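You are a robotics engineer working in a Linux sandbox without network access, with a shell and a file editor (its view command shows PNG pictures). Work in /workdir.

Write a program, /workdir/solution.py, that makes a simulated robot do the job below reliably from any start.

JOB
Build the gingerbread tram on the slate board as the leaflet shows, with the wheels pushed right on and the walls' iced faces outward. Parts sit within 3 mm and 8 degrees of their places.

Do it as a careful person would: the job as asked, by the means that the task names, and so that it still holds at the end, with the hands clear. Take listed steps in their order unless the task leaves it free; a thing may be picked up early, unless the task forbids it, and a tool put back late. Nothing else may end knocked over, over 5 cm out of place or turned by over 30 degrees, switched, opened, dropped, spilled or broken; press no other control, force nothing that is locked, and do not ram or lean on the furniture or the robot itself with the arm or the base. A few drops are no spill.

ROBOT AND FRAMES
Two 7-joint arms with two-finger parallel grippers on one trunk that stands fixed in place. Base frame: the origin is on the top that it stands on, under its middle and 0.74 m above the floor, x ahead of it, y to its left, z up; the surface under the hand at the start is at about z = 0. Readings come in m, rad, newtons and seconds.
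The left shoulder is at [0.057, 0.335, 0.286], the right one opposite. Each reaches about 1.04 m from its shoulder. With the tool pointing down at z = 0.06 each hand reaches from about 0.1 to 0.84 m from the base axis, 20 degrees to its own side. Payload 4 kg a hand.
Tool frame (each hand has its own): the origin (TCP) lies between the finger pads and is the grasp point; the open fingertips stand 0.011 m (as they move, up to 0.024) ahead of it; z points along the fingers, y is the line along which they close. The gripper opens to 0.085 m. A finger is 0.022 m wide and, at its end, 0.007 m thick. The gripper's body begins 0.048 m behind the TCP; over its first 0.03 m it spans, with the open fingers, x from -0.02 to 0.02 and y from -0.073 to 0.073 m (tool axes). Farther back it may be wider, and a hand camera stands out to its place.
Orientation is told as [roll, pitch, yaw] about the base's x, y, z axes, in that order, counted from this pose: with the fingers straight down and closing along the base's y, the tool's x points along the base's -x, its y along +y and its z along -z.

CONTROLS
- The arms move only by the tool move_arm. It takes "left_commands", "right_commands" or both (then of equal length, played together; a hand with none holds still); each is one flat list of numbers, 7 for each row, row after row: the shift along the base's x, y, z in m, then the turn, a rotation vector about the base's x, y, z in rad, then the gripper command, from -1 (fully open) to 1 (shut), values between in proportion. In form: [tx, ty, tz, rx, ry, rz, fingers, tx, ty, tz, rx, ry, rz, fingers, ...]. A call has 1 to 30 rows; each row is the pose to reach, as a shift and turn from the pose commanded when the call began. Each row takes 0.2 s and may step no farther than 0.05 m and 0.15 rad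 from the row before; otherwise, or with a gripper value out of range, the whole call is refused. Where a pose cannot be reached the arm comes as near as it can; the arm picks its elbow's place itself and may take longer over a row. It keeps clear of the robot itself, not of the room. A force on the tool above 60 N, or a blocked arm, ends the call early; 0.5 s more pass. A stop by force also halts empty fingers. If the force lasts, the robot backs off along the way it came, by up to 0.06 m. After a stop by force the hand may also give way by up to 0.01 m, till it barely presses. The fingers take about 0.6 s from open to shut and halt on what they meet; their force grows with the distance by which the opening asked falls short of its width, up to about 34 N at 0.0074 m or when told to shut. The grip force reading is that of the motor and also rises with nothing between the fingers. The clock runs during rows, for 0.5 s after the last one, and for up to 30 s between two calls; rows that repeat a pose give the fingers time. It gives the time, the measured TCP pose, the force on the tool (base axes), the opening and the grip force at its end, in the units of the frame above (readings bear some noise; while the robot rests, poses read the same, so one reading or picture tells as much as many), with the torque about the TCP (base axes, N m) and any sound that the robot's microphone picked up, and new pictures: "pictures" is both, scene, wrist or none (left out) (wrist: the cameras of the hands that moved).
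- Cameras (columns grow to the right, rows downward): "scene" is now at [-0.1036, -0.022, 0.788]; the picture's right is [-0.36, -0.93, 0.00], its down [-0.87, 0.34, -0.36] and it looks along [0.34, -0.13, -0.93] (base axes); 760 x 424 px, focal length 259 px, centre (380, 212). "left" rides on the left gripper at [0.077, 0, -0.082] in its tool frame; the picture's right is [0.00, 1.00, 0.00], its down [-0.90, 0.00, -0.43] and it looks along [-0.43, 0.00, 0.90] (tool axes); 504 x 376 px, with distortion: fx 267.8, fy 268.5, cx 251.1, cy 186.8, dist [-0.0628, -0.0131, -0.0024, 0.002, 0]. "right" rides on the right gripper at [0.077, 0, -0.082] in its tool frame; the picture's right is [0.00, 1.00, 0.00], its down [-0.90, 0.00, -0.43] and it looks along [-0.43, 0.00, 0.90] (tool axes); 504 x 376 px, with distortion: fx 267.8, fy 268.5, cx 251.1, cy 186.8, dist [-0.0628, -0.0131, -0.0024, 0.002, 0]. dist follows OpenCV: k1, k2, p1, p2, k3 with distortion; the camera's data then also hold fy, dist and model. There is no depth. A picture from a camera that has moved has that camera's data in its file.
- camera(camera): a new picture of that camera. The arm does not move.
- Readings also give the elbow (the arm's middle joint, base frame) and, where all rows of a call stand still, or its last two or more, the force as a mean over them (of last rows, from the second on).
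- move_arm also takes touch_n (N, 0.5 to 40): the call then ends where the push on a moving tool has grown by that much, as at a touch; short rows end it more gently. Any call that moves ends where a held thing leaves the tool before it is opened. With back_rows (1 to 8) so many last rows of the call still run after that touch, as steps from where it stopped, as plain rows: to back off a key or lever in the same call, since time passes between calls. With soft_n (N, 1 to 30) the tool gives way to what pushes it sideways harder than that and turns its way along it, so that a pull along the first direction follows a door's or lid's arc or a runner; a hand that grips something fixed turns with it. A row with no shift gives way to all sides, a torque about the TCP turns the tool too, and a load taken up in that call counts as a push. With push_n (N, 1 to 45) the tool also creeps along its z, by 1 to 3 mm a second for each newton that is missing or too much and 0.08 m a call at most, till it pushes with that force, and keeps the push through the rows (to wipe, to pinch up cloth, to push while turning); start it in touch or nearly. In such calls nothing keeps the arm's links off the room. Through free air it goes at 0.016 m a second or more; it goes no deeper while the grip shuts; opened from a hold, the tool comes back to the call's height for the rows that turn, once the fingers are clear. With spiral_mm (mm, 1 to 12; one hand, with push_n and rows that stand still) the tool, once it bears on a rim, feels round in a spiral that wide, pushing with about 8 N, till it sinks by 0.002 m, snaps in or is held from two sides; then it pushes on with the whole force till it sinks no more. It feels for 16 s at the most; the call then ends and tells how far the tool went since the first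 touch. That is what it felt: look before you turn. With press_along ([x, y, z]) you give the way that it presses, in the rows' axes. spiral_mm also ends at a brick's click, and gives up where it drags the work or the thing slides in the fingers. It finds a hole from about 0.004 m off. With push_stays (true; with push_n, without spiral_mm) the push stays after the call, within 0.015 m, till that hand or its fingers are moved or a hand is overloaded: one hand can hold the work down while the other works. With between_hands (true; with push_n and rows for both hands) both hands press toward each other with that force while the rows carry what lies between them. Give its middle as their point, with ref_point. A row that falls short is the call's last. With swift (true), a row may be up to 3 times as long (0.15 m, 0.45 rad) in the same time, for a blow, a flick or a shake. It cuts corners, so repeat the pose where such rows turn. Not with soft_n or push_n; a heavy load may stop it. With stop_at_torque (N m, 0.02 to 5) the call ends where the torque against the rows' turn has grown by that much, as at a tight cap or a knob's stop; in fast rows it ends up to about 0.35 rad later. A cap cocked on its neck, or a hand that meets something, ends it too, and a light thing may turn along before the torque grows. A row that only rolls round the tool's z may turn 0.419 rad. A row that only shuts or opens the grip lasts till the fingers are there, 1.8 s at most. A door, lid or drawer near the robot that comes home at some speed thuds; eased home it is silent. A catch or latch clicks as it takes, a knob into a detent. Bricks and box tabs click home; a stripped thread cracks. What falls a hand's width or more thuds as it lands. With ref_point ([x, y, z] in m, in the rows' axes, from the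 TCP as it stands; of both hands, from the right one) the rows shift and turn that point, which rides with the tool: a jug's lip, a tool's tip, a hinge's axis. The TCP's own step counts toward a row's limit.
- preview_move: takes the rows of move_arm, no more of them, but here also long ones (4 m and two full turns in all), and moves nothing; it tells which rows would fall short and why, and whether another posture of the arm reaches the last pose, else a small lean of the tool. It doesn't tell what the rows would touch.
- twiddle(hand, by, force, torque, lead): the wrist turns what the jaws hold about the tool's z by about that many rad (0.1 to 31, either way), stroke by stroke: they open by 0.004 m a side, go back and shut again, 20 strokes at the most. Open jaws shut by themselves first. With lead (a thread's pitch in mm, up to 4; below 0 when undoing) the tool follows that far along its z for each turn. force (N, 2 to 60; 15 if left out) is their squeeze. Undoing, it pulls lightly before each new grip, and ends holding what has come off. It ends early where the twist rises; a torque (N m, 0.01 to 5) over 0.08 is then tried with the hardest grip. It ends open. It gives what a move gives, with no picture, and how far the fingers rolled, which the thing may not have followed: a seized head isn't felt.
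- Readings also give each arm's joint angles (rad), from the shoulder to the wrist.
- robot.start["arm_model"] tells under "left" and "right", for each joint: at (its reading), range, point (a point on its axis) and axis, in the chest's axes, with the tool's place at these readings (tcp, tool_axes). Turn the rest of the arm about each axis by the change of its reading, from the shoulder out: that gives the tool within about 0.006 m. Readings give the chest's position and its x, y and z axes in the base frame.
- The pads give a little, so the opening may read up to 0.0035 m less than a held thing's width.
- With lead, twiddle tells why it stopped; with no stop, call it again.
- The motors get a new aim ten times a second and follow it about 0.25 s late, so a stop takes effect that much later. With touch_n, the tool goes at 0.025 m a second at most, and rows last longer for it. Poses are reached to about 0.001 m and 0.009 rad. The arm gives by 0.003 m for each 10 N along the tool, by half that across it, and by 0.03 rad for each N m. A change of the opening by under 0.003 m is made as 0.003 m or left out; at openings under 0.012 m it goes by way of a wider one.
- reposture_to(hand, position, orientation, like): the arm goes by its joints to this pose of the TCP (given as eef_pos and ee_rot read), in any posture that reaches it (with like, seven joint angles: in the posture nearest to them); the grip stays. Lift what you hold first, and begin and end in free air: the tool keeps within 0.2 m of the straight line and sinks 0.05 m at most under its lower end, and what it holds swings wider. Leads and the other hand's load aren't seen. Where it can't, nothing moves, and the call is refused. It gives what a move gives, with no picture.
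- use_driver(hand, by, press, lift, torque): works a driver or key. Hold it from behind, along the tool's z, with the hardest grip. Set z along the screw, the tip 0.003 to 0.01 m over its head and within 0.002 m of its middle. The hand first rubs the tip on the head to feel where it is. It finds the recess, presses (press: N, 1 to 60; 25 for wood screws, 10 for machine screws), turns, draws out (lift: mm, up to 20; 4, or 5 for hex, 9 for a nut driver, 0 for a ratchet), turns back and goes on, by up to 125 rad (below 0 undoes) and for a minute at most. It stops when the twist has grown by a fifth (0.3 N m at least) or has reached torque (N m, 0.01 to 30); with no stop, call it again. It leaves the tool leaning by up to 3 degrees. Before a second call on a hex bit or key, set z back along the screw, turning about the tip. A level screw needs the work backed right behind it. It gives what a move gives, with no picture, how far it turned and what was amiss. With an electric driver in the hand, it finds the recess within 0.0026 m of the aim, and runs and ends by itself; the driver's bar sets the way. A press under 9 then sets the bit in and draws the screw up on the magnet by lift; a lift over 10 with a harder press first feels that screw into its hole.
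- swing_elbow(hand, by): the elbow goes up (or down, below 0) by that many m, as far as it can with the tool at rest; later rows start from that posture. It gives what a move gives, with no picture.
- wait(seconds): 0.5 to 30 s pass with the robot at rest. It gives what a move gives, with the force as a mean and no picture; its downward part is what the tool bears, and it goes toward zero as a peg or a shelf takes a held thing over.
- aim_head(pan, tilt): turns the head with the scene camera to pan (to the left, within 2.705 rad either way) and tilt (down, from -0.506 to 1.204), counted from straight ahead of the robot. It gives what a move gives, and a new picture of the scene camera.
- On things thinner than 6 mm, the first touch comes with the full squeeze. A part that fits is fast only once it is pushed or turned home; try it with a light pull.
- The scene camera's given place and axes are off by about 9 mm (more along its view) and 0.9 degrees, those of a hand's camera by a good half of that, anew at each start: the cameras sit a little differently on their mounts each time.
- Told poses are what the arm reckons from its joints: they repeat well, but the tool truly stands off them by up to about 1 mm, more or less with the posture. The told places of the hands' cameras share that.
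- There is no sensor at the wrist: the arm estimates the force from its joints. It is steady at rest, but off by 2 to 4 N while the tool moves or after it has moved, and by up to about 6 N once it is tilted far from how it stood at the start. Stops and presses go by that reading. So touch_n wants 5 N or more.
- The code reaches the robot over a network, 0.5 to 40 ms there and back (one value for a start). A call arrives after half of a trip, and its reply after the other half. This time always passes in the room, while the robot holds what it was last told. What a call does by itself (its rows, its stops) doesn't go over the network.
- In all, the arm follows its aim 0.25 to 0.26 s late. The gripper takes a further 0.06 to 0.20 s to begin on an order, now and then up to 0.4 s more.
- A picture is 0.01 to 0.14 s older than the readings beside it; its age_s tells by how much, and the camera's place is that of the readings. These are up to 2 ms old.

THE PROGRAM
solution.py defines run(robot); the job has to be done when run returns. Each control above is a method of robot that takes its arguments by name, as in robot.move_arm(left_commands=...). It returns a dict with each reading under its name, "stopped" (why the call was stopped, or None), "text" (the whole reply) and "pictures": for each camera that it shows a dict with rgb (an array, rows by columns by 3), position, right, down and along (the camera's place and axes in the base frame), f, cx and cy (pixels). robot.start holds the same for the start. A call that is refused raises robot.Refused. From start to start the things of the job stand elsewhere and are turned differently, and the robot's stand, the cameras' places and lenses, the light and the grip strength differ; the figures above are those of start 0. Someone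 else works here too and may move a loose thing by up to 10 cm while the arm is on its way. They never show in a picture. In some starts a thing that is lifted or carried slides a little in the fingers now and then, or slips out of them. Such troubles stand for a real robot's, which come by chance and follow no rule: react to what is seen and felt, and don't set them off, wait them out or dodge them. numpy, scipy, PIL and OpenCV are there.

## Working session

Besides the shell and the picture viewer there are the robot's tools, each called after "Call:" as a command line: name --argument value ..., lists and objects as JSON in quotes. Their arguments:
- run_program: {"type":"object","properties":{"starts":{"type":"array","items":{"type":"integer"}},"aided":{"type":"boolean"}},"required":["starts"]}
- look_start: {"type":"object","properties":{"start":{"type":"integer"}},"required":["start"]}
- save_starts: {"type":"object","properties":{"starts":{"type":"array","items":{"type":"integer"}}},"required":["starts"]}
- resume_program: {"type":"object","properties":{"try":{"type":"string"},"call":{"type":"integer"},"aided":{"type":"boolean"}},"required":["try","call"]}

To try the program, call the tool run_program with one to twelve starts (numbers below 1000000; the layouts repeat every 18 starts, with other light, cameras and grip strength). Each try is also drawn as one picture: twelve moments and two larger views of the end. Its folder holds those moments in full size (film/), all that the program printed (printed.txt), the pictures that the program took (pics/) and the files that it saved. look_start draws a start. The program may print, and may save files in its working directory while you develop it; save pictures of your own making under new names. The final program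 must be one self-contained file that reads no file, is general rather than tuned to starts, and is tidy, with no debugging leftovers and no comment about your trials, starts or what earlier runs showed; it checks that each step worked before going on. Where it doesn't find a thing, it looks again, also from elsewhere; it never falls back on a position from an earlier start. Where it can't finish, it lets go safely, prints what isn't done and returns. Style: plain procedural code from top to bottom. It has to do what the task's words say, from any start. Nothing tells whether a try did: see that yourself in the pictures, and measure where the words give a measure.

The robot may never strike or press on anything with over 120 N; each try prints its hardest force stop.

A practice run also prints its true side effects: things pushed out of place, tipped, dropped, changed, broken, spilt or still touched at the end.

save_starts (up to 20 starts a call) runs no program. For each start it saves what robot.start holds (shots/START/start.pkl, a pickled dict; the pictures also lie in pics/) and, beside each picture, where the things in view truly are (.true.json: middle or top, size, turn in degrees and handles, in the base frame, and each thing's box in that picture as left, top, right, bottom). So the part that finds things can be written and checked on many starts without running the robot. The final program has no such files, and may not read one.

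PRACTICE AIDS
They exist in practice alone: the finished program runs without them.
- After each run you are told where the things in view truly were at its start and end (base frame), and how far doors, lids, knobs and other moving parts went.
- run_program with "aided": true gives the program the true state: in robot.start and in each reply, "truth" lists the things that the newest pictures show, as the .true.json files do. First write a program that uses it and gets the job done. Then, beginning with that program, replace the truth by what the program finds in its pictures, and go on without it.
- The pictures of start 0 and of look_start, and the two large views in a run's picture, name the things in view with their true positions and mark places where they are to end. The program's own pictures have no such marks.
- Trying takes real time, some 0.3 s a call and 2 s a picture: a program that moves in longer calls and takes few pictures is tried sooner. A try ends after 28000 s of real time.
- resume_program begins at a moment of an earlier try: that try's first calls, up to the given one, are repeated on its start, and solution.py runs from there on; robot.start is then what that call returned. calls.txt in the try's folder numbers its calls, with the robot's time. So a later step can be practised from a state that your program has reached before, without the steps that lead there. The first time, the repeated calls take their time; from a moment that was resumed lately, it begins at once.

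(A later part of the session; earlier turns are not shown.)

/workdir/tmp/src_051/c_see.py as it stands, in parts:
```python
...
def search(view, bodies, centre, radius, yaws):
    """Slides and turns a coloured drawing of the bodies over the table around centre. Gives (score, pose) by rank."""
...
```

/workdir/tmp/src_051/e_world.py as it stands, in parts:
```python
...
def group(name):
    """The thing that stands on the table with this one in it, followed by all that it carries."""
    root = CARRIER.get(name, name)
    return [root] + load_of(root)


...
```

Call:
run_program --starts '[133,134,138,143,145,148,150,151,155,156,157,176]' --aided true

```text
start 133: the program ran to its end; ended at 1805 s after 815 calls; force stops 0; side effects: none; picture: runs/054_start133/film.png
truly, at the start (base frame, m): slate board middle [0.283, 0.033, 0.03], turned 1.0 degrees; chocolate wheel middle [0.187, 0.314, 0.02], turned -70.0 degrees; chocolate wheel middle [0.234, 0.331, 0.02], turned -70.0 degrees; chocolate wheel middle [0.211, 0.248, 0.02], turned -70.0 degrees; chocolate wheel middle [0.258, 0.265, 0.02], turned -70.0 degrees; gingerbread floor middle [0.057, -0.154, 0.012], turned 84.0 degrees; gingerbread end wall middle [0.365, 0.354, 0.053], turned -102.0 degrees; gingerbread end wall middle [0.34, 0.236, 0.053], turned -102.0 degrees; gingerbread side wall middle [0.305, -0.157, 0.036], turned -92.0 degrees; gingerbread side wall middle [0.357, -0.159, 0.036], turned -92.0 degrees; gingerbread roof middle [0.254, -0.364, 0.01], turned -24.0 degrees; marzipan sign middle [0.202, 0.152, 0.009], turned -143.0 degrees; marzipan sign middle [0.056, 0.086, 0.009], turned 92.0 degrees; chocolate pantograph middle [0.315, 0.453, 0.033], turned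 -64.0 degrees; biscuit holder middle [0.331, -0.158, 0.01], turned -92.0 degrees; leaflet middle [0.652, 0.11, 0.133], turned -93.0 degrees
truly, at the end (base frame, m): slate board middle [0.283, 0.033, 0.03], turned 1.0 degrees; gingerbread floor middle [0.283, 0.033, 0.058], turned -179.0 degrees; gingerbread end wall middle [0.353, 0.034, 0.087], turned 91.0 degrees; gingerbread end wall middle [0.213, 0.032, 0.087], turned -89.0 degrees; gingerbread roof middle [0.283, 0.033, 0.126], turned 1.0 degrees; marzipan sign middle [0.354, 0.034, 0.131], turned 91.0 degrees; marzipan sign middle [0.213, 0.032, 0.131], turned 91.0 degrees; chocolate pantograph middle [0.283, 0.033, 0.149], turned -179.0 degrees; biscuit holder middle [0.315, 0.453, 0.01], turned -64.0 degrees
Trouble with the wheel 2: the held thing left the tool (harness)
Trouble with the wheel 4: the right arm cannot get there
Trouble with the end wall 1: the held thing left the tool (harness)
Trouble with the side wall 1: the held thing left the tool (harness)
Trouble with the pantograph: the held thing left the tool (harness)
Trouble with the pantograph: a pose was not reached
Trouble with the pantograph: a pose was not reached
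No setting down there: the right arm cannot get there
Trouble with the pantograph: the pantograph has been moved
The tram is built.

start 134: the program ran to its end; ended at 1994 s after 891 calls; force stops 0; side effects: none; picture: runs/054_start134/film.png
truly, at the start (base frame, m): slate board middle [0.397, 0.04, 0.03], turned -113.0 degrees; chocolate wheel middle [0.144, 0.268, 0.02], turned -84.0 degrees; chocolate wheel middle [0.194, 0.273, 0.02], turned -84.0 degrees; chocolate wheel middle [0.152, 0.198, 0.02], turned -84.0 degrees; chocolate wheel middle [0.201, 0.204, 0.02], turned -84.0 degrees; gingerbread floor middle [0.356, -0.278, 0.012], turned 101.0 degrees; gingerbread end wall middle [0.422, 0.403, 0.053], turned -86.0 degrees; gingerbread end wall middle [0.431, 0.283, 0.053], turned -86.0 degrees; gingerbread side wall middle [0.467, -0.27, 0.036], turned -78.0 degrees; gingerbread side wall middle [0.518, -0.259, 0.036], turned -78.0 degrees; gingerbread roof middle [0.14, -0.112, 0.01], turned -70.0 degrees; marzipan sign middle [0.241, 0.093, 0.009], turned -123.0 degrees; marzipan sign middle [0.369, -0.144, 0.009], turned -28.0 degrees; biscuit holder middle [0.427, 0.343, 0.011], turned -86.0 degrees; leaflet middle [0.675, 0.152, 0.133], turned -89.0 degrees; biscuit holder middle [0.493, -0.264, 0.01], turned -78.0 degrees
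truly, at the end (base frame, m): slate board middle [0.397, 0.041, 0.03], turned -113.0 degrees; chocolate wheel middle [0.366, 0.019, 0.03], turned 67.0 degrees; gingerbread floor middle [0.396, 0.041, 0.058], turned -113.0 degrees; gingerbread end wall middle [0.424, 0.105, 0.087], turned 157.0 degrees; gingerbread end wall middle [0.369, -0.024, 0.087], turned -24.0 degrees; gingerbread side wall middle [0.375, 0.05, 0.086], turned -113.0 degrees; gingerbread side wall middle [0.418, 0.031, 0.086], turned 67.0 degrees; gingerbread roof middle [0.397, 0.04, 0.126], turned 67.0 degrees; marzipan sign middle [0.424, 0.104, 0.131], turned 157.0 degrees; marzipan sign middle [0.369, -0.024, 0.131], turned 157.0 degrees; chocolate pantograph middle [0.075, 0.391, 0.002], turned 108.0 degrees; biscuit holder middle [0.179, 0.428, 0.01], turned -98.0 degrees
Trouble with the wheel 1: the held thing left the tool (harness)
Trouble with the end wall 1: the held thing left the tool (harness)
Trouble with the side wall 1: the held thing left the tool (harness)
Trouble with the sign 1: the sign 1 has been moved
Trouble with the sign 1: the sign 1 has been moved
Trouble with the sign 2: the held thing left the tool (harness)
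Trouble with the pantograph: stopped in row 4 (left hand): the held thing left the tool; the commanded pose is now the measured one
Trouble with the pantograph: the pantograph was hemmed in
Trouble with the pantograph: the pantograph was hemmed in
Trouble with the pantograph: the pantograph was hemmed in
Trouble with the pantograph: the pantograph was hemmed in
Trouble with the pantograph: the pantograph was hemmed in
Trouble with the pantograph: the pantograph was hemmed in
Stopping: the pantograph could not be set in
Not done: pantograph

start 138: the program ran to its end; ended at 1196 s after 561 calls; force stops 0; side effects: none; picture: runs/054_start138/film.png
truly, at the start (base frame, m): slate board middle [0.346, -0.066, 0.03], turned -86.0 degrees; chocolate wheel middle [0.265, 0.214, 0.02], turned -103.0 degrees; chocolate wheel middle [0.313, 0.203, 0.02], turned -103.0 degrees; chocolate wheel middle [0.249, 0.146, 0.02], turned -103.0 degrees; chocolate wheel middle [0.298, 0.134, 0.02], turned -103.0 degrees; gingerbread floor middle [0.16, -0.04, 0.012], turned -76.0 degrees; gingerbread end wall middle [0.416, 0.289, 0.053], turned -54.0 degrees; gingerbread end wall middle [0.488, 0.192, 0.053], turned -54.0 degrees; gingerbread side wall middle [0.478, -0.286, 0.036], turned -76.0 degrees; gingerbread side wall middle [0.529, -0.273, 0.036], turned -76.0 degrees; gingerbread roof middle [0.348, -0.329, 0.01], turned -88.0 degrees; marzipan sign middle [0.175, 0.09, 0.009], turned 111.0 degrees; marzipan sign middle [0.479, -0.109, 0.009], turned 136.0 degrees; chocolate pantograph middle [0.313, 0.335, 0.033], turned -120.0 degrees; biscuit holder middle [0.503, -0.28, 0.01], turned -76.0 degrees; biscuit holder middle [0.452, 0.241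, 0.011], turned -54.0 degrees
truly, at the end (base frame, m): slate board middle [0.346, -0.066, 0.03], turned -86.0 degrees; chocolate wheel middle [0.324, -0.036, 0.03], turned 94.0 degrees; chocolate wheel middle [0.328, -0.1, 0.03], turned 94.0 degrees; gingerbread floor middle [0.346, -0.067, 0.058], turned 94.0 degrees; gingerbread end wall middle [0.341, 0.003, 0.087], turned -175.0 degrees; gingerbread end wall middle [0.351, -0.136, 0.087], turned 5.0 degrees; gingerbread side wall middle [0.323, -0.069, 0.086], turned -86.0 degrees; gingerbread side wall middle [0.37, -0.065, 0.086], turned 94.0 degrees; gingerbread roof middle [0.347, -0.067, 0.126], turned -86.0 degrees; marzipan sign middle [0.341, 0.003, 0.131], turned -175.0 degrees; marzipan sign middle [0.352, -0.136, 0.131], turned 4.0 degrees; chocolate pantograph middle [0.347, -0.067, 0.149], turned -86.0 degrees; biscuit holder middle [0.313, 0.334, 0.01], turned -120.0 degrees
Trouble with the side wall 1: the held thing left the tool (harness)
Trouble with the side wall 2: the held thing left the tool (harness)
Trouble with the sign 1: the held thing left the tool (harness)
Trouble with the pantograph: the held thing left the tool (harness)
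The tram is built.

start 143: the program ran to its end; ended at 2319 s after 1042 calls; force stops 0; side effects: tram side broken; picture: runs/054_start143/film.png
truly, at the start (base frame, m): slate board middle [0.387, 0.065, 0.03], turned -24.0 degrees; chocolate wheel middle [0.184, 0.305, 0.02], turned -99.0 degrees; chocolate wheel middle [0.234, 0.297, 0.02], turned -99.0 degrees; chocolate wheel middle [0.173, 0.236, 0.02], turned -99.0 degrees; chocolate wheel middle [0.222, 0.228, 0.02], turned -99.0 degrees; gingerbread floor middle [0.1, -0.133, 0.012], turned -147.0 degrees; gingerbread end wall middle [0.399, 0.368, 0.053], turned -71.0 degrees; gingerbread end wall middle [0.438, 0.254, 0.053], turned -71.0 degrees; gingerbread side wall middle [0.461, -0.251, 0.036], turned -105.0 degrees; gingerbread side wall middle [0.511, -0.265, 0.036], turned -105.0 degrees; gingerbread roof middle [0.367, -0.218, 0.01], turned -95.0 degrees; marzipan sign middle [0.177, 0.02, 0.009], turned 114.0 degrees; marzipan sign middle [0.543, -0.117, 0.009], turned -99.0 degrees; chocolate pantograph middle [0.411, 0.46, 0.033], turned -95.0 degrees; biscuit holder middle [0.418, 0.311, 0.011], turned -71.0 degrees; biscuit holder middle [0.486, -0.258, 0.01], turned -105.0 degrees
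truly, at the end (base frame, m): slate board middle [0.386, 0.062, 0.03], turned -25.0 degrees; chocolate wheel middle [0.349, 0.057, 0.03], turned 155.0 degrees; chocolate wheel middle [0.365, 0.093, 0.03], turned -25.0 degrees; chocolate wheel middle [0.407, 0.03, 0.03], turned 155.0 degrees; gingerbread floor middle [0.386, 0.062, 0.058], turned -25.0 degrees; gingerbread end wall middle [0.322, 0.091, 0.087], turned -114.0 degrees; gingerbread end wall middle [0.449, 0.033, 0.087], turned 66.0 degrees; gingerbread side wall middle [0.377, 0.041, 0.086], turned -24.0 degrees; gingerbread side wall middle [0.396, 0.083, 0.086], turned 156.0 degrees; gingerbread roof middle [0.387, 0.062, 0.126], turned 156.0 degrees; marzipan sign middle [0.322, 0.091, 0.131], turned -114.0 degrees; marzipan sign middle [0.45, 0.033, 0.131], turned 66.0 degrees; chocolate pantograph middle [0.386, 0.061, 0.149], turned 155.0 degrees; biscuit holder middle [0.414, 0.46, 0.01], turned -98.0 degrees
Trouble with the end wall 2: the held thing left the tool (harness)
Trouble with the side wall 1: the held thing left the tool (harness)
Trouble with the roof: the held thing left the tool (harness)
Trouble with the sign 1: the held thing left the tool (harness)
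Trouble with the pantograph: the held thing left the tool (harness)
Trouble with the pantograph: the pantograph does not sit in its place
Trouble with the pantograph: the pantograph was hemmed in
Trouble with the pantograph: the pantograph is nowhere to be seen
Trouble with the pantograph: the pantograph is nowhere to be seen
Stopping: the pantograph could not be set in
Not done: pantograph

start 145: the program ran to its end; ended at 1151 s after 529 calls; force stops 0; side effects: none; picture: runs/054_start145/film.png
truly, at the start (base frame, m): slate board middle [0.379, 0.061, 0.03], turned -88.0 degrees; chocolate wheel middle [0.177, 0.246, 0.02], turned -103.0 degrees; chocolate wheel middle [0.226, 0.235, 0.02], turned -103.0 degrees; chocolate wheel middle [0.161, 0.178, 0.02], turned -103.0 degrees; chocolate wheel middle [0.21, 0.167, 0.02], turned -103.0 degrees; gingerbread floor middle [0.11, -0.084, 0.012], turned -80.0 degrees; gingerbread end wall middle [0.428, 0.363, 0.053], turned -104.0 degrees; gingerbread end wall middle [0.399, 0.246, 0.053], turned -104.0 degrees; gingerbread side wall middle [0.463, -0.245, 0.036], turned -77.0 degrees; gingerbread side wall middle [0.514, -0.233, 0.036], turned -77.0 degrees; gingerbread roof middle [0.31, -0.245, 0.01], turned -155.0 degrees; marzipan sign middle [0.277, -0.003, 0.009], turned -68.0 degrees; marzipan sign middle [0.197, 0.087, 0.009], turned -179.0 degrees; chocolate pantograph middle [0.232, 0.364, 0.033], turned -115.0 degrees; biscuit holder middle [0.414, 0.305, 0.011], turned -104.0 degrees; biscuit holder middle [0.232, 0.364, 0.01], turned -115.0 degrees
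truly, at the end (base frame, m): slate board middle [0.378, 0.061, 0.03], turned -88.0 degrees; chocolate wheel middle [0.357, 0.092, 0.03], turned 92.0 degrees; chocolate wheel middle [0.396, 0.093, 0.03], turned 92.0 degrees; chocolate wheel middle [0.359, 0.028, 0.03], turned 92.0 degrees; chocolate wheel middle [0.398, 0.029, 0.031], turned -88.0 degrees; gingerbread floor middle [0.378, 0.06, 0.058], turned 92.0 degrees; gingerbread end wall middle [0.376, 0.13, 0.087], turned -180.0 degrees; gingerbread end wall middle [0.38, -0.009, 0.087], turned 0.0 degrees; gingerbread side wall middle [0.355, 0.06, 0.086], turned -88.0 degrees; gingerbread side wall middle [0.4, 0.06, 0.086], turned 91.0 degrees; gingerbread roof middle [0.378, 0.061, 0.126], turned -89.0 degrees; marzipan sign middle [0.38, -0.01, 0.131], turned 1.0 degrees; marzipan sign middle [0.376, 0.131, 0.131], turned -179.0 degrees; chocolate pantograph middle [0.378, 0.061, 0.149], turned 91.0 degrees; biscuit holder middle [0.232, 0.364, 0.01], turned -115.0 degrees
Trouble with the side wall 2: the held thing left the tool (harness)
The tram is built.

start 148: the program ran to its end; ended at 2224 s after 1018 calls; force stops 0; side effects: none; picture: runs/054_start148/film.png
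truly, at the start (base frame, m): slate board middle [0.379, 0.029, 0.03], turned -86.0 degrees; chocolate wheel middle [0.281, 0.298, 0.02], turned -113.0 degrees; chocolate wheel middle [0.327, 0.279, 0.02], turned -113.0 degrees; chocolate wheel middle [0.254, 0.233, 0.02], turned -113.0 degrees; chocolate wheel middle [0.3, 0.214, 0.02], turned -113.0 degrees; gingerbread floor middle [0.177, -0.216, 0.012], turned 11.0 degrees; gingerbread end wall middle [0.43, 0.378, 0.053], turned -104.0 degrees; gingerbread end wall middle [0.401, 0.262, 0.053], turned -104.0 degrees; gingerbread side wall middle [0.418, -0.246, 0.036], turned -87.0 degrees; gingerbread side wall middle [0.47, -0.243, 0.036], turned -87.0 degrees; gingerbread roof middle [0.345, -0.241, 0.01], turned -95.0 degrees; marzipan sign middle [0.199, 0.158, 0.009], turned 90.0 degrees; marzipan sign middle [0.214, 0.101, 0.009], turned -117.0 degrees; chocolate pantograph middle [0.214, 0.406, 0.033], turned -108.0 degrees; biscuit holder middle [0.415, 0.32, 0.011], turned -104.0 degrees; biscuit holder middle [0.291, 0.256, 0.006], turned -113.0 degrees
truly, at the end (base frame, m): slate board middle [0.378, 0.029, 0.03], turned -86.0 degrees; chocolate wheel middle [0.356, 0.06, 0.03], turned -86.0 degrees; chocolate wheel middle [0.395, 0.063, 0.03], turned 94.0 degrees; chocolate wheel middle [0.361, -0.004, 0.03], turned 94.0 degrees; chocolate wheel middle [0.4, -0.001, 0.031], turned -86.0 degrees; gingerbread floor middle [0.378, 0.029, 0.058], turned -86.0 degrees; gingerbread end wall middle [0.373, 0.099, 0.087], turned -176.0 degrees; gingerbread end wall middle [0.383, -0.04, 0.087], turned 4.0 degrees; gingerbread side wall middle [0.355, 0.028, 0.086], turned -86.0 degrees; gingerbread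 side wall middle [0.401, 0.031, 0.086], turned 94.0 degrees; gingerbread roof middle [0.379, 0.03, 0.126], turned 94.0 degrees; marzipan sign middle [0.384, -0.04, 0.131], turned -176.0 degrees; marzipan sign middle [0.373, 0.1, 0.131], turned 4.0 degrees; chocolate pantograph middle [0.379, 0.03, 0.149], turned 94.0 degrees; biscuit holder middle [0.214, 0.406, 0.01], turned -108.0 degrees
Trouble with the wheel 3: the held thing left the tool (harness)
Trouble with the wheel 3: the wheel 3 was hemmed in
Trouble with the wheel 3: the wheel 3 was hemmed in
Trouble with the floor: the held thing left the tool (harness)
Trouble with the floor: stopped in row 8 (right hand): the held thing left the tool; the commanded pose is now the measured one
Trouble with the sign 1: the sign 1 has been moved
Trouble with the sign 1: the sign 1 has been moved
Trouble with the sign 1: the held thing left the tool (harness)
Trouble with the pantograph: the held thing left the tool (harness)
The tram is built.

start 150: the program ran to its end; ended at 1655 s after 689 calls; force stops 0; side effects: none; picture: runs/054_start150/film.png
truly, at the start (base frame, m): slate board middle [0.29, -0.032, 0.03], turned -92.0 degrees; chocolate wheel middle [0.145, 0.211, 0.02], turned -80.0 degrees; chocolate wheel middle [0.194, 0.219, 0.02], turned -80.0 degrees; chocolate wheel middle [0.157, 0.142, 0.02], turned -80.0 degrees; chocolate wheel middle [0.206, 0.15, 0.02], turned -80.0 degrees; gingerbread floor middle [0.107, -0.106, 0.012], turned 8.0 degrees; gingerbread end wall middle [0.291, 0.352, 0.053], turned -86.0 degrees; gingerbread end wall middle [0.3, 0.232, 0.053], turned -86.0 degrees; gingerbread side wall middle [0.391, -0.275, 0.036], turned -84.0 degrees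; gingerbread side wall middle [0.443, -0.27, 0.036], turned -84.0 degrees; gingerbread roof middle [0.269, -0.285, 0.01], turned -97.0 degrees; marzipan sign middle [0.04, 0.142, 0.009], turned -149.0 degrees; marzipan sign middle [0.319, 0.142, 0.009], turned 72.0 degrees; chocolate pantograph middle [0.162, 0.317, 0.033], turned -66.0 degrees; leaflet middle [0.49, 0.087, 0.133], turned -94.0 degrees; biscuit holder middle [0.295, 0.292, 0.011], turned -86.0 degrees
truly, at the end (base frame, m): slate board middle [0.289, -0.032, 0.03], turned -92.0 degrees; chocolate wheel middle [0.271, 0.001, 0.03], turned -92.0 degrees; chocolate wheel middle [0.268, -0.063, 0.03], turned 88.0 degrees; gingerbread floor middle [0.289, -0.032, 0.058], turned 88.0 degrees; gingerbread end wall middle [0.292, 0.038, 0.087], turned 177.0 degrees; gingerbread end wall middle [0.287, -0.102, 0.087], turned -3.0 degrees; gingerbread side wall middle [0.266, -0.03, 0.086], turned -92.0 degrees; gingerbread side wall middle [0.378, -0.035, 0.02], turned 88.0 degrees; gingerbread roof middle [0.269, -0.285, 0.01], turned -97.0 degrees; marzipan sign middle [0.04, 0.142, 0.009], turned -149.0 degrees; marzipan sign middle [0.32, 0.143, 0.009], turned 72.0 degrees; chocolate pantograph middle [0.162, 0.317, 0.033], turned -66.0 degrees
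Trouble with the wheel 4: the held thing left the tool (harness)
Trouble with the floor: the held thing left the tool (harness)
Trouble with the end wall 1: the held thing left the tool (harness)
Trouble with the side wall 2: the held thing left the tool (harness)
Trouble with the side wall 2: the side wall 2 was hemmed in
Trouble with the side wall 2: the side wall 2 was hemmed in
Trouble with the side wall 2: the side wall 2 was hemmed in
Trouble with the side wall 2: the side wall 2 was hemmed in
Trouble with the side wall 2: the side wall 2 was hemmed in
Trouble with the side wall 2: the side wall 2 was hemmed in
Stopping: the side wall 2 could not be set in
Not done: side wall 2, roof, sign 1, sign 2, pantograph

start 151: the program ran to its end; ended at 614 s after 267 calls; force stops 1, the hardest at 60 N; side effects: tram end broken; picture: runs/054_start151/film.png
truly, at the start (base frame, m): slate board middle [0.283, 0.033, 0.03], turned 1.0 degrees; chocolate wheel middle [0.187, 0.314, 0.02], turned -70.0 degrees; chocolate wheel middle [0.234, 0.331, 0.02], turned -70.0 degrees; chocolate wheel middle [0.211, 0.248, 0.02], turned -70.0 degrees; chocolate wheel middle [0.258, 0.265, 0.02], turned -70.0 degrees; gingerbread floor middle [0.057, -0.154, 0.012], turned 84.0 degrees; gingerbread end wall middle [0.365, 0.354, 0.053], turned -102.0 degrees; gingerbread end wall middle [0.34, 0.236, 0.053], turned -102.0 degrees; gingerbread side wall middle [0.305, -0.157, 0.036], turned -92.0 degrees; gingerbread side wall middle [0.357, -0.159, 0.036], turned -92.0 degrees; gingerbread roof middle [0.254, -0.364, 0.01], turned -24.0 degrees; marzipan sign middle [0.202, 0.152, 0.009], turned -143.0 degrees; marzipan sign middle [0.056, 0.086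, 0.009], turned 92.0 degrees; chocolate pantograph middle [0.315, 0.453, 0.033], turned -64.0 degrees; biscuit holder middle [0.331, -0.158, 0.01], turned -92.0 degrees; leaflet middle [0.652, 0.11, 0.133], turned -93.0 degrees
truly, at the end (base frame, m): slate board middle [0.283, 0.037, 0.03], turned 0.0 degrees; chocolate wheel middle [0.315, 0.057, 0.03], turned 0.0 degrees; chocolate wheel middle [0.234, 0.331, 0.02], turned -70.0 degrees; chocolate wheel middle [0.266, -0.146, 0.006], turned 153.0 degrees; gingerbread floor middle [0.057, -0.154, 0.012], turned 84.0 degrees; gingerbread end wall middle [0.36, 0.353, 0.053], turned -100.0 degrees; gingerbread end wall middle [0.343, 0.234, 0.047], turned -100.0 degrees; gingerbread side wall middle [0.305, -0.157, 0.036], turned -92.0 degrees; gingerbread side wall middle [0.357, -0.159, 0.036], turned -92.0 degrees; gingerbread roof middle [0.254, -0.364, 0.01], turned -24.0 degrees; marzipan sign middle [0.202, 0.152, 0.009], turned -143.0 degrees; marzipan sign middle [0.056, 0.086, 0.009], turned 92.0 degrees; chocolate pantograph middle [0.315, 0.453, 0.033], turned -64.0 degrees; biscuit holder middle [0.315, 0.453, 0.01], turned -64.0 degrees
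Trouble with the wheel 3: the held thing left the tool (harness)
Trouble with the wheel 3: a pose was not reached
Trouble with the wheel 3: a pose was not reached
Trouble with the wheel 3: stopped in row 2 (left hand): the force on the tool passed its limit at 60 N (the readings are from after the stop); the commanded pose is now the measured one
Trouble with the wheel 3: a pose was not reached
Trouble with the wheel 3: a pose was not reached
Trouble with the wheel 3: the wheel 3 has shifted so far in the fingers that they are in its way
Stopping: stopped in row 7 (left hand): the held thing left the tool; the commanded pose is now the measured one
Not done: wheel 3, wheel 4, floor, end wall 1, end wall 2, side wall 1, side wall 2, roof, sign 1, sign 2, pantograph

start 155: the program ran to its end; ended at 1469 s after 670 calls; force stops 0; side effects: none; picture: runs/054_start155/film.png
truly, at the start (base frame, m): slate board middle [0.341, 0.058, 0.03], turned -164.0 degrees; chocolate wheel middle [0.162, 0.277, 0.02], turned -67.0 degrees; chocolate wheel middle [0.208, 0.296, 0.02], turned -67.0 degrees; chocolate wheel middle [0.189, 0.212, 0.02], turned -67.0 degrees; chocolate wheel middle [0.235, 0.231, 0.02], turned -67.0 degrees; gingerbread floor middle [0.089, -0.165, 0.012], turned 144.0 degrees; gingerbread end wall middle [0.359, 0.331, 0.053], turned -73.0 degrees; gingerbread end wall middle [0.393, 0.216, 0.053], turned -73.0 degrees; gingerbread side wall middle [0.385, -0.187, 0.036], turned -101.0 degrees; gingerbread side wall middle [0.436, -0.197, 0.036], turned -101.0 degrees; gingerbread roof middle [0.271, -0.208, 0.01], turned -80.0 degrees; marzipan sign middle [0.175, 0.105, 0.009], turned 21.0 degrees; marzipan sign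 middle [0.137, -0.05, 0.009], turned 171.0 degrees; chocolate pantograph middle [0.183, 0.386, 0.033], turned -119.0 degrees; biscuit holder middle [0.411, -0.192, 0.01], turned -101.0 degrees; biscuit holder middle [0.376, 0.273, 0.011], turned -73.0 degrees
truly, at the end (base frame, m): slate board middle [0.341, 0.058, 0.03], turned -164.0 degrees; chocolate wheel middle [0.377, 0.048, 0.031], turned -164.0 degrees; chocolate wheel middle [0.316, 0.03, 0.03], turned -164.0 degrees; gingerbread floor middle [0.341, 0.058, 0.058], turned -164.0 degrees; gingerbread end wall middle [0.408, 0.077, 0.087], turned 106.0 degrees; gingerbread end wall middle [0.274, 0.039, 0.087], turned -74.0 degrees; gingerbread side wall middle [0.334, 0.081, 0.086], turned -164.0 degrees; gingerbread side wall middle [0.348, 0.037, 0.086], turned 16.0 degrees; gingerbread roof middle [0.341, 0.059, 0.126], turned -164.0 degrees; marzipan sign middle [0.409, 0.077, 0.131], turned -74.0 degrees; marzipan sign middle [0.274, 0.039, 0.131], turned -74.0 degrees; chocolate pantograph middle [0.342, 0.059, 0.149], turned -164.0 degrees; biscuit holder middle [0.184, 0.386, 0.01], turned -119.0 degrees
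Trouble with the wheel 1: the held thing left the tool (harness)
Trouble with the floor: the held thing left the tool (harness)
Trouble with the floor: the floor was hemmed in
Trouble with the roof: the roof has been moved
Trouble with the roof: the roof has been moved
The tram is built.

start 156: the program ran to its end; ended at 3431 s after 1288 calls; force stops 0; side effects: tram side broken; picture: runs/054_start156/film.png
truly, at the start (base frame, m): slate board middle [0.346, -0.066, 0.03], turned -86.0 degrees; chocolate wheel middle [0.265, 0.214, 0.02], turned -103.0 degrees; chocolate wheel middle [0.313, 0.203, 0.02], turned -103.0 degrees; chocolate wheel middle [0.249, 0.146, 0.02], turned -103.0 degrees; chocolate wheel middle [0.298, 0.134, 0.02], turned -103.0 degrees; gingerbread floor middle [0.16, -0.04, 0.012], turned -76.0 degrees; gingerbread end wall middle [0.416, 0.289, 0.053], turned -54.0 degrees; gingerbread end wall middle [0.488, 0.192, 0.053], turned -54.0 degrees; gingerbread side wall middle [0.478, -0.286, 0.036], turned -76.0 degrees; gingerbread side wall middle [0.529, -0.273, 0.036], turned -76.0 degrees; gingerbread roof middle [0.348, -0.329, 0.01], turned -88.0 degrees; marzipan sign middle [0.175, 0.09, 0.009], turned 111.0 degrees; marzipan sign middle [0.479, -0.109, 0.009], turned 136.0 degrees; chocolate pantograph middle [0.313, 0.335, 0.033], turned -120.0 degrees; biscuit holder middle [0.452, 0.241, 0.011], turned -54.0 degrees; biscuit holder middle [0.503, -0.28, 0.01], turned -76.0 degrees
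truly, at the end (base frame, m): slate board middle [0.346, -0.066, 0.03], turned -86.0 degrees; gingerbread floor middle [0.346, -0.066, 0.058], turned -86.0 degrees; gingerbread end wall middle [0.343, -0.004, 0.089], turned -175.0 degrees; gingerbread end wall middle [0.351, -0.128, 0.087], turned 4.0 degrees; gingerbread side wall middle [0.308, -0.074, 0.075], turned -100.0 degrees; gingerbread side wall middle [0.527, -0.273, 0.035], turned -75.0 degrees; gingerbread roof middle [0.348, -0.329, 0.01], turned -88.0 degrees; marzipan sign middle [0.175, 0.09, 0.009], turned 111.0 degrees; marzipan sign middle [0.479, -0.109, 0.009], turned 136.0 degrees; chocolate pantograph middle [0.313, 0.335, 0.033], turned -120.0 degrees; toothpick cup middle [0.26, 0.845, 0.031], turned -90.0 degrees; biscuit holder middle [0.313, 0.335, 0.01], turned -120.0 degrees
Trouble with the wheel 1: the held thing left the tool (harness)
Trouble with the wheel 4: the held thing left the tool (harness)
Trouble with the floor: the held thing left the tool (harness)
Trouble with the end wall 1: the held thing left the tool (harness)
Trouble with the side wall 1: the held thing left the tool (harness)
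Trouble with the side wall 1: the side wall 1 does not go in
The end wall 2 has come off.
Trouble with the side wall 2: the held thing left the tool (harness)
Trouble with the side wall 2: the side wall 2 and its place are not both to be seen
Trouble with the side wall 2: the side wall 2 and its place are not both to be seen
Trouble with the side wall 2: the side wall 2 does not go in
Trouble with the side wall 2: the side wall 2 is not where it was seen
Trouble with the side wall 2: the board is nowhere to be seen
Trouble with the side wall 2: the board is nowhere to be seen
Stopping: the side wall 2 could not be set in
Not done: side wall 2, roof, sign 1, sign 2, pantograph

start 157: the program ran to its end; ended at 1696 s after 777 calls; force stops 0; side effects: none; picture: runs/054_start157/film.png
truly, at the start (base frame, m): slate board middle [0.306, -0.071, 0.03], turned -82.0 degrees; chocolate wheel middle [0.253, 0.209, 0.02], turned -106.0 degrees; chocolate wheel middle [0.301, 0.195, 0.02], turned -106.0 degrees; chocolate wheel middle [0.234, 0.141, 0.02], turned -106.0 degrees; chocolate wheel middle [0.282, 0.128, 0.02], turned -106.0 degrees; gingerbread floor middle [0.306, -0.326, 0.012], turned 27.0 degrees; gingerbread end wall middle [0.476, 0.248, 0.053], turned -115.0 degrees; gingerbread end wall middle [0.426, 0.139, 0.053], turned -115.0 degrees; gingerbread side wall middle [0.478, -0.34, 0.036], turned -87.0 degrees; gingerbread side wall middle [0.53, -0.337, 0.036], turned -87.0 degrees; gingerbread roof middle [0.491, -0.126, 0.01], turned 90.0 degrees; marzipan sign middle [0.495, -0.002, 0.009], turned -174.0 degrees; chocolate pantograph middle [0.341, 0.296, 0.033], turned -62.0 degrees; biscuit holder middle [0.451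, 0.193, 0.011], turned -115.0 degrees; biscuit holder middle [0.341, 0.296, 0.01], turned -62.0 degrees; biscuit holder middle [0.267, 0.168, 0.006], turned -106.0 degrees
truly, at the end (base frame, m): slate board middle [0.305, -0.071, 0.03], turned -82.0 degrees; chocolate wheel middle [0.281, -0.042, 0.03], turned -82.0 degrees; chocolate wheel middle [0.29, -0.105, 0.03], turned 98.0 degrees; gingerbread floor middle [0.305, -0.071, 0.058], turned 98.0 degrees; gingerbread end wall middle [0.295, -0.002, 0.087], turned -172.0 degrees; gingerbread end wall middle [0.316, -0.14, 0.087], turned 8.0 degrees; gingerbread side wall middle [0.282, -0.074, 0.086], turned -82.0 degrees; gingerbread roof middle [0.306, -0.071, 0.126], turned 98.0 degrees; marzipan sign middle [0.316, -0.14, 0.131], turned 9.0 degrees; marzipan sign middle [0.296, -0.002, 0.131], turned 8.0 degrees; chocolate pantograph middle [0.305, -0.071, 0.149], turned 98.0 degrees
Trouble with the side wall 1: the held thing left the tool (harness)
Trouble with the roof: the held thing left the tool (harness)
Trouble with the sign 1: the held thing left the tool (harness)
Trouble with the sign 2: the held thing left the tool (harness)
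Trouble with the pantograph: the held thing left the tool (harness)
The tram is built.

start 176: the program ran to its end; ended at 1530 s after 689 calls; force stops 0; side effects: none; picture: runs/054_start176/film.png
truly, at the start (base frame, m): slate board middle [0.301, 0.105, 0.03], turned -89.0 degrees; chocolate wheel middle [0.276, 0.364, 0.02], turned -99.0 degrees; chocolate wheel middle [0.326, 0.356, 0.02], turned -99.0 degrees; chocolate wheel middle [0.266, 0.294, 0.02], turned -99.0 degrees; chocolate wheel middle [0.315, 0.287, 0.02], turned -99.0 degrees; gingerbread floor middle [0.09, -0.174, 0.012], turned 164.0 degrees; gingerbread end wall middle [0.451, 0.306, 0.053], turned -100.0 degrees; gingerbread end wall middle [0.431, 0.187, 0.053], turned -100.0 degrees; gingerbread side wall middle [0.405, -0.206, 0.036], turned -106.0 degrees; gingerbread side wall middle [0.455, -0.22, 0.036], turned -106.0 degrees; gingerbread roof middle [0.282, -0.127, 0.01], turned -100.0 degrees; marzipan sign middle [0.169, 0.095, 0.009], turned 117.0 degrees; marzipan sign middle [0.402, -0.018, 0.009], turned 54.0 degrees; chocolate pantograph middle [0.255, 0.485, 0.033], turned -101.0 degrees; biscuit holder middle [0.43, -0.213, 0.01], turned -106.0 degrees; biscuit holder middle [0.441, 0.246, 0.011], turned -100.0 degrees
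truly, at the end (base frame, m): slate board middle [0.301, 0.105, 0.03], turned -89.0 degrees; chocolate wheel middle [0.281, 0.137, 0.03], turned 82.0 degrees; chocolate wheel middle [0.282, 0.073, 0.03], turned -89.0 degrees; gingerbread floor middle [0.301, 0.105, 0.058], turned -90.0 degrees; gingerbread end wall middle [0.301, 0.035, 0.087], turned 1.0 degrees; gingerbread end wall middle [0.3, 0.175, 0.087], turned -179.0 degrees; gingerbread side wall middle [0.278, 0.105, 0.086], turned -89.0 degrees; gingerbread side wall middle [0.324, 0.105, 0.086], turned 91.0 degrees; gingerbread roof middle [0.3, 0.105, 0.126], turned 91.0 degrees; marzipan sign middle [0.3, 0.175, 0.131], turned 0.0 degrees; marzipan sign middle [0.302, 0.035, 0.131], turned 1.0 degrees; chocolate pantograph middle [0.3, 0.104, 0.149], turned 91.0 degrees; biscuit holder middle [0.255, 0.485, 0.01], turned -101.0 degrees
Trouble with the wheel 4: the held thing left the tool (harness)
Trouble with the end wall 1: the end wall 1 has its iced face the other way
Trouble with the end wall 2: the end wall 2 has its iced face the other way
Trouble with the side wall 2: the held thing left the tool (harness)
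Trouble with the side wall 2: stopped in row 2 (right hand): the held thing left the tool; the commanded pose is now the measured one
Trouble with the pantograph: the held thing left the tool (harness)
The tram is built.
```

```bash
cd /workdir; cp tmp/solution_052.py solution.py; sed -n '/DROP wheel 3/,$p' runs/054_start151/log.txt | grep -v "swing\|shows\|stray\|  spot" | sed -E 's/ +/ /g' | cut -c1-260 | head -50
```

```text
[131 321/467] DROP wheel 3 move_arm [250.6 263.4 269.8] board [-28.82 229.64 269.94]
[131 321/467] TROUBLE wheel 3 the held thing left the tool (harness)
[158 389/613] fallen wheel 3 (0.98, 295) [313.53 299.9 5.76] up [-0.03 -1. -0. ] [(0.97, 825), (0.98, 828), (0.98, 825), (0.97, 812), (0.97, 810), (0.98, 818), (0.97, 814), (0.98, 826), (0.96, 810), (0.98, 840), (0.98, 839), (0.98, 835), (0.98, 836), (0.98, 83
[158 389/614] is home wheel 3 -284.745 70.747
[158 389/726] grip wheel 3 ('right', 0, 9, 90, 11.5, 0) 4.922 False [ 0. 18.99 -11.5 ]
[165 440/741] glance wheel 3 [ -0.72 -0.55 0.08 -15.77 0.94 -3.46] 0.851 143
[168 444/743] width 26.800 14.400 [-0.2, -0.3, 0.6]
[171 448/747] held wheel 3 [ -0.24 -0.65 -0.04 0.58 -11.09 -0.07] 0.833 130 0.833 1
[171 448/788] second grip ('left', 0, 10, 30, 11.5, 180) 3.326 1.996
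[172 448/793] REFUSED reposture_to right [ 439.09 -102.34 310.84] [-0.35 0.87 -0.5 1.51 -0.81 1.63 -2.44] from [1.211, 1.138, 0.288, 0.04, -0.269, 1.969, -0.908] it found no way there; nothing moved
[172 448/793] detour
[183 482/809] width 26.800 16.200 [-1.0, -1.4, 0.3]
[190 500/821] held wheel 3 [-0.48 -0.14 -1.9 0.18 -1.92 0.32] 0.967 118 0.967 1
[192 502/826] place [283.3 32.59 0.33] [ 0. 0. 0. 0.12 -0.11 -0.25] 0.955 1122
[194 504/829] held wheel 3 [ 0.69 -0.29 -0.42 0.07 7.54 0.3 ] 0.954 104 0.954 1
[194 504/830] place [283.24 32.46 0.64] [ 0.01 -0.01 0.02 0.27 -0.07 -0.1 ] 0.936 1536
[194 504/830] finger room -1.365
[200 516/837] pushed [ -0.68 -11.73 1.12] [3.1, -1.0, -0.5]
[201 516/839] held wheel 3 [ 0.25 0.02 -0.36 0.06 7.08 0.13] 0.918 101 0.918 1
[201 516/841] place [283.07 33.73 0.62] [0. 0.02 0.01 0.34 0.08 0.06] 0.937 1623
[201 516/841] caught wheel 3 [13.61 13.61] [1.11 1.11] 0.018
[203 519/844] held wheel 3 [ 0.13 0.09 -0.09 -0.01 4.82 0.02] 0.920 103 0.920 1
[203 519/845] place [283.15 33.07 0.54] [-0. 0.01 0.01 0.38 -0.22 -0.33] 0.931 1488
[203 519/845] finger room -1.635
[209 531/853] pushed [-1.14 -9.66 1.32] [0.6, -4.8, -1.3]
[210 531/854] held wheel 3 [ 0.24 0.05 -0.5 0.12 6.69 0.13] 0.946 105 0.946 1
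[210 531/856] place [282.51 36.29 0.33] [-0. 0.02 -0.01 0.09 0.04 0.05] 0.929 1623
[210 531/856] caught wheel 3 [13.88 13.88] [1.48 1.48] 0.026
[212 533/858] held wheel 3 [ 0.38 0.21 -0.12 0.06 7.34 0.11] 0.964 108 0.964 1
[212 533/859] place [282.53 35.9 0.47] [-0. -0. 0.01 0.13 -0.12 -0.15] 0.919 1483
[212 533/859] finger room -1.905
[213 535/861] short [-0.63 1.97 -3.06 9.22 3.3 7.98]
[214 536/861] short [-0.63 1.87 -3.06 11.21 2.47 4.45]
[214 536/861] TROUBLE wheel 3 a pose was not reached
[220 542/868] held wheel 3 [-0.06 0. -0.29 0.09 12.85 0.2 ] 0.943 116 0.943 1
[222 544/874] place [282.94 36.7 0.25] [ 0.01 -0.01 -0. -0.06 -0.56 -1.11] 0.946 988
[224 546/877] held wheel 3 [ 0.24 -0.17 -0.38 0.04 8.46 0.06] 0.964 107 0.964 1
[224 546/878] place [282.43 36.43 0.35] [ 0. -0.01 0. 0.05 -0.26 -0.62] 0.921 1423
[224 546/878] finger room -2.482
[225 548/880] short [-1.18 2.25 -2.22 6.33 4.85 0.38]
[226 549/880] short [-1.18 2.15 -2.22 8.34 4. 3.83]
[226 549/880] TROUBLE wheel 3 a pose was not reached
[231 556/886] short [ -0.92 -0.08 -11.29 16.1 36.63 -8. ]
[232 557/887] FORCE move_arm stopped in row 2 (left hand): the force on the tool passed its limit at 60 N (th [(array([315.8, 284.5, 56.8]), [3.1, -0.6, -0.7]), (array([ 250.2, -600.1, 360. ]), [1.9, -0.1, 0.2])]
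[232 557/887] TROUBLE wheel 3 stopped in row 2 (left hand): the force on the tool passed its limit at 60 N (the readings are from after the stop); the commanded pose is now the measured one
[238 564/896] held wheel 3 [ 0.09 -0.1 -0.09 0.09 13.97 0.17] 0.919 113 0.919 1
[240 566/902] place [282.79 36.98 0.26] [ 0. -0.02 -0. -0.27 -0.36 -0.76] 0.949 925
[242 568/904] held wheel 3 [ 0.1 -0.05 -0.12 0.08 7.55 0.15] 0.981 106 0.981 1
[242 568/905] place [282.49 36.97 0.36] [-0. -0.01 -0. -0.22 0.12 -0.01] 0.931 1346
[242 568/905] finger room -2.632
```

```bash
cd /workdir; for s in 143 156; do echo == $s; sed -n '/DROP side wall 1/,$p' runs/054_start$s/log.txt | grep -v "swing\|shows\|stray\|  spot\|across\|finger room" | sed -E 's/ +/ /g' | cut -c1-170 | head -32; done
```

```text
== 143
[378 774/1109] DROP side wall 1 move_arm [367.8 27.5 233.5] board [ 1.05 37.86 233.7 ]
[378 774/1109] TROUBLE side wall 1 the held thing left the tool (harness)
[407 834/1286] fallen side wall 1 (0.75, 810) [384.01 -35.69 12.12] up [-0.08 -0.98 -0.19] [(0.75, 16807), (0.75, 16810), (0.75, 16809), (0.75, 16800), (0.75, 16798), (0.
[407 834/1289] is home side wall 1 -38.177 46.216
[407 834/1298] grip side wall 1 ('left', 7, 0, 0, 0, 180) 3.838 False [-20. -14.67 30. ]
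[413 858/1305] glance side wall 1 [ 0.65 0.94 -0.32 31.5 -1.14 5.34] 0.828 240
[416 862/1307] width 58.300 22.300 [0.4, 0.5, 2.6]
[419 866/1314] SLID side wall 1 [ 0.32 1.85 1.53 1.93 -21.99 -1.07] 0.775 172 0.667 1
[419 866/1330] second grip ('right', 1, 0, 0, 0, 0) 0.621 1.017
[419 866/1330] detour
[430 903/1355] width 4.300 42.200 [2.4, 2.4, -0.1]
[437 914/1365] held side wall 1 [-0. 0.81 0.01 0.12 -0.09 0.82] 0.529 54 0.529 1
[439 916/1374] place [385.46 60.14 0.27] [-0.07 0.36 -0.45 2.53 -0.09 0.84] 0.570 256
[443 923/1393] SLID side wall 1 [ 1.8 -0.94 -2.24 -3.74 -18.27 -1.64] 0.616 143 0.559 2
[443 923/1393] place [385.35 60.18 0.01] [-0.11 0.3 -0.48 1.83 -0.72 -0.14] 0.606 345
[445 934/1401] pushed [-0.17 -0.58 24.71] [0.5, 1.0, 5.8]
[447 934/1406] held side wall 1 [-0.09 0.26 -0.96 -4.1 10.67 -0.01] 0.689 124 0.689 2
[447 934/1407] place [384.74 60.32 0.24] [ 0.09 0.16 -0.23 1.68 -0.22 0.02] 0.562 281
[447 934/1407] caught side wall 1 [24.37 28.31] [2.06 2.1 ] 0.029
[450 939/1424] held side wall 1 [ 0.02 -0.17 0.24 -2.54 2.21 0.09] 0.638 143 0.638 2
[450 939/1425] place [385.26 60.09 -0.04] [-0.17 0.4 -0.5 2.36 -0.84 1.21] 0.616 351
[455 953/1434] pushed [ 0.23 -0.79 24.9 ] [0.9, 0.4, 6.4]
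[457 953/1442] held side wall 1 [ 0.27 0.22 -0.31 -2.67 5.29 0.13] 0.655 116 0.655 2
[457 953/1443] place [385.46 60.06 0.05] [-0.12 0.29 -0.41 1.83 -0.02 0.06] 0.575 286
[457 953/1443] caught side wall 1 [24.38 27.58] [1.18 1.32] 0.023
[460 959/1454] held side wall 1 [ 0.02 -0.51 0.57 -1.82 4.34 0.81] 0.661 148 0.661 2
[460 959/1455] place [385.21 60.3 -0.04] [-0.24 0.25 -0.41 1.12 -0.88 -0.1 ] 0.625 357
[466 972/1464] pushed [-0.6 0.31 21.73] [0.7, 0.1, 0.6]
[468 972/1471] held side wall 1 [ 0.07 0.41 -0.37 -3.02 8.1 -0.92] 0.711 128 0.711 2
[468 972/1473] place [385.54 59.9 0.09] [-0.02 0.3 -0.37 2.46 0.13 0.21] 0.585 286
[468 972/1473] caught side wall 1 [21.74 22.6 ] [2.04 1.71] 0.008
[469 980/1481] pushed [-0.75 0.09 2.51] [0.9, -0.4, 2.6]
== 156
[509 1135/2018] DROP side wall 1 move_arm [407.4 -60.5 234.4] board [ 0.41 -61.62 234.14]
[509 1135/2018] TROUBLE side wall 1 the held thing left the tool (harness)
[537 1180/2144] fallen side wall 1 (0.91, 515) [394.53 -62.11 42.09] up [ 0. -0.37 0.93] [(0.81, 7213), (0.81, 7208), (0.81, 7211), (0.81, 7200), (0.91, 7663), (0.91, 766
[537 1180/2146] is home side wall 1 -41.975 82.959
[537 1180/2160] grip side wall 1 ('left', 0, 0, 0, 0, 0) 1.890 True [ 0. 0. 75.47]
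[544 1218/2173] glance side wall 1 [-0.04 0.38 0.28 13.62 -0.81 1.09] 0.796 407
[547 1222/2176] width 5.900 12.600 [0.6, 1.2, -0.1]
[553 1229/2184] held side wall 1 [-0.09 0.55 0.56 0.21 -6.89 0.54] 1.000 155 1.000 1
[555 1231/2189] place [345.85 -65.25 0.16] [-0.38 0.12 -0.25 1.56 -0.91 1.79] 0.413 156
[559 1246/2203] held side wall 1 [ 0.51 -0.08 -1.2 2.9 10.91 3.17] 0.913 251 0.913 2
[559 1246/2204] place [345.54 -65.33 -0.04] [-0.52 0.1 -0.29 1.26 -1.5 2.29] 0.473 228
[561 1254/2212] pushed [-1.24 -0.8 25.63] [-1.3, 0.4, 8.4]
[563 1254/2214] held side wall 1 [ -0.5 0.21 0.73 -0.43 -32.19 2.03] 0.918 168 0.918 2
[563 1254/2215] place [345.75 -65.02 0.07] [-0.36 0.18 -0.17 2.02 -0.93 1.53] 0.329 189
[563 1254/2215] caught side wall 1 [26.93 22.55] [0.81 0.73] 0.032
[566 1258/2222] held side wall 1 [ 0.16 -0.21 -0.22 0.67 -12.82 1.38] 0.940 280 0.940 2
[566 1258/2223] place [345.8 -64.9 0.07] [-0.04 0.13 -0.22 1.03 0.39 -0.8 ] 0.471 237
[569 1268/2230] pushed [-0.84 -0.17 25.15] [-0.8, 0.7, 5.3]
[571 1268/2235] held side wall 1 [ -0.03 -0.22 0.31 0.72 -24.01 0.07] 0.896 164 0.896 2
[571 1268/2235] place [345.86 -64.87 0.16] [-0.38 0.22 -0.16 2.48 -0.99 1.91] 0.381 183
[571 1268/2235] caught side wall 1 [26.58 23.08] [1.06 0.66] 0.026
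[574 1273/2243] held side wall 1 [ 0.17 0.2 -0.17 0.05 -17.45 1.66] 0.935 275 0.935 2
[574 1273/2245] place [345.92 -65.07 0.06] [ 0.01 -0.09 -0.23 0.91 0.29 -2.51] 0.425 197
[580 1286/2254] pushed [-0.38 -0.45 24.14] [-0.7, -0.2, 4.5]
[582 1286/2258] held side wall 1 [ -0.06 0.18 0.1 1.28 -30.73 0.82] 0.867 157 0.867 2
[582 1286/2259] place [345.67 -64.82 0.1 ] [-0.36 0.16 -0.13 0.75 -1.32 3.27] 0.399 188
[582 1286/2259] caught side wall 1 [25.95 21.91] [1.19 0.32] 0.030
[585 1291/2267] held side wall 1 [ 0.25 -0.3 -0.08 -0.16 -20.35 0.1 ] 0.920 266 0.920 2
[585 1291/2268] place [345.92 -65.1 0.01] [-0.15 -0.03 -0.2 1.05 -0.36 -1.68] 0.444 213
[587 1300/2274] pushed [-1.48 -0.46 24.65] [-1.4, 0.5, 6.3]
[589 1300/2280] held side wall 1 [ -0.23 0.16 0.06 0.56 -21.33 -1.59] 0.848 162 0.848 2
[589 1300/2281] place [345.75 -64.72 -0.01] [-0.4 0.15 -0.25 1.77 -1.03 1.54] 0.375 170
```

```bash
cd /workdir; cat > tmp/m9.py <<'E'
import glob,re,collections
rows=[];H=[]
for f in sorted(glob.glob('runs/0[45]*_start*/log.txt')):
    if int(f[5:8])<45: continue
    L=open(f).read().split('\n'); name=None
    for i,l in enumerate(L):
        m=re.search(r'\] (held|SLID) (\D+?)( \d)? \[',l)
        if m: name=m.group(2)
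        m=re.search(r'finger room (\S+)',l)
        if m and float(m.group(1))<0.3:
            out='?'; n=0
            for k in L[i+1:i+14]:
                if 'pushed' in k: n+=1
                if n==2 or 'CHECK' in k: out='in';break
                if 'finger room' in k: out='again';break
                if 'TROUBLE' in k: out='trouble';break
            rows.append((name,float(m.group(1)),out,f[5:17]))
        if 'second grip' in l:
            for k in L[i+1:i+8]:
                if '] width' in k: H.append((f[5:17],name,k.split('width')[1].split('[')[0])); break
for n in sorted({r[0] for r in rows}):
    print(n,' '.join('%.1f%s'%(r[1],{'in':'+','again':'-','trouble':'T','?':'?'}[r[2]]) for r in sorted(rows) if r[0]==n))
for n in sorted({h[1] for h in H}): print(n,[h[2].strip().replace('00','') for h in H if h[1]==n])
E
python tmp/m9.py; grep -E "\] (width|firmer|grip )" runs/054_start143/log.txt | sed -E 's/ +/ /g' | cut -c1-90 | tail -24
```

```text
floor -0.1+ 0.1+ 0.3+
sign -1.1+ -0.3+ 0.0+ 0.2+ 0.3+ 0.3+ 0.3+
wheel -3.1T -2.6T -2.5T -1.9T -1.6- -1.4- -0.6+ 0.2+
end wall ['5.5 24.6', '5.6 26.6', '5.6 22.8', '73.1 12.8', '5.0 40.6', '4.8 41.8', '5.6 28.7', '5.3 41.3', '4.3 40.9']
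floor ['51.5 11.1', '52.2 11.2', '51.5 8.4', '52.5 10.0']
pantograph ['46.7 6.3', '5.6 9.6', '5.3 32.2', '5.6 26.1', '45.5 0.0', '45.5 0.2', '45.5 0.2', '6.3 8.5', '49.7 16.3', '50.0 8.3', '6.1 21.6']
roof ['29.5 4.5', '29.2 3.1']
side wall ['5.8 29.4', '5.8 29.4', '5.3 11.5', '6.1 22.1', '4.3 42.2']
sign ['14.8 11.3', '14.8 12.0', '15.1 8.0', '15.1 7.5', '14.8 9.4', '14.8 7.2']
wheel ['26.4 17.9', '26.4 16.8', '26.8 18.6', '27.3 14.1', '27.5 14.8', '26.9 11.8', '27.7 11.1', '26.6 10.7', '26.9 10.9', '26.8 16.2', '27.4 12.7', '26.7 15.7', '26.7 11.3']
[310 630/946] grip end wall 2 ('right', 3, 0, 90, 0, 180) 3.355 False [37.17 -0. 30. ]
[320 664/960] width 58.300 18.200 [2.0, 0.0, 0.2]
[333 694/1003] width 4.800 41.800 [0.4, -1.9, -0.8]
[358 739/1078] grip side wall 1 ('right', 0, 0, 0, 0, 0) 0.385 True [ 0. 0. 62.97]
[369 762/1095] width 4.800 42.000 [1.2, 0.7, 2.1]
[407 834/1298] grip side wall 1 ('left', 7, 0, 0, 0, 180) 3.838 False [-20. -14.67 30. ]
[416 862/1307] width 58.300 22.300 [0.4, 0.5, 2.6]
[430 903/1355] width 4.300 42.200 [2.4, 2.4, -0.1]
[476 990/1498] grip side wall 2 ('right', 0, 0, 0, 0, 0) 0.109 True [ 0. 0. 62.97]
[486 1004/1507] width 4.300 41.900 [1.9, 0.6, -0.3]
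[511 1057/1589] grip roof ('left', 0, 0, 0, 0, 0) 0.292 True [ 0. 0. 29.82]
[522 1085/1604] width 29.500 8.000 [1.2, -2.2, 0.6]
[524 1088/1606] firmer 29.300 15.000
[556 1147/1737] grip roof ('right', 0, 1, 0, 0, 180) 0.165 True [ 0. 0. 29.82]
[565 1183/1749] width 29.500 6.300 [0.8, 1.4, 1.0]
[567 1185/1750] firmer 29.300 16.600
[592 1239/1844] grip sign 1 ('left', 0, 1, 0, 0, 180) 0.486 True [ 0. 0. 24.92]
[603 1268/1856] width 33.600 8.300 [0.8, -1.6, 0.2]
[626 1311/1904] grip sign 2 ('right', 0, 0, 0, 0, 180) 0.162 True [ 0. 0. 25.42]
[637 1343/1917] width 33.100 11.500 [0.5, 1.6, 1.4]
[658 1384/1980] grip pantograph ('left', 0, 1, 0, 0, 0) 0.127 True [ 0. 0. 37.97]
[669 1405/1989] width 4.300 41.800 [0.7, -1.3, -0.1]
[702 1453/2092] grip pantograph ('left', 0, 0, 0, 0, 0) 0.441 True [ 0. 0. 37.97]
[711 1477/2101] width 4.100 40.900 [0.2, -1.2, -0.7]
```

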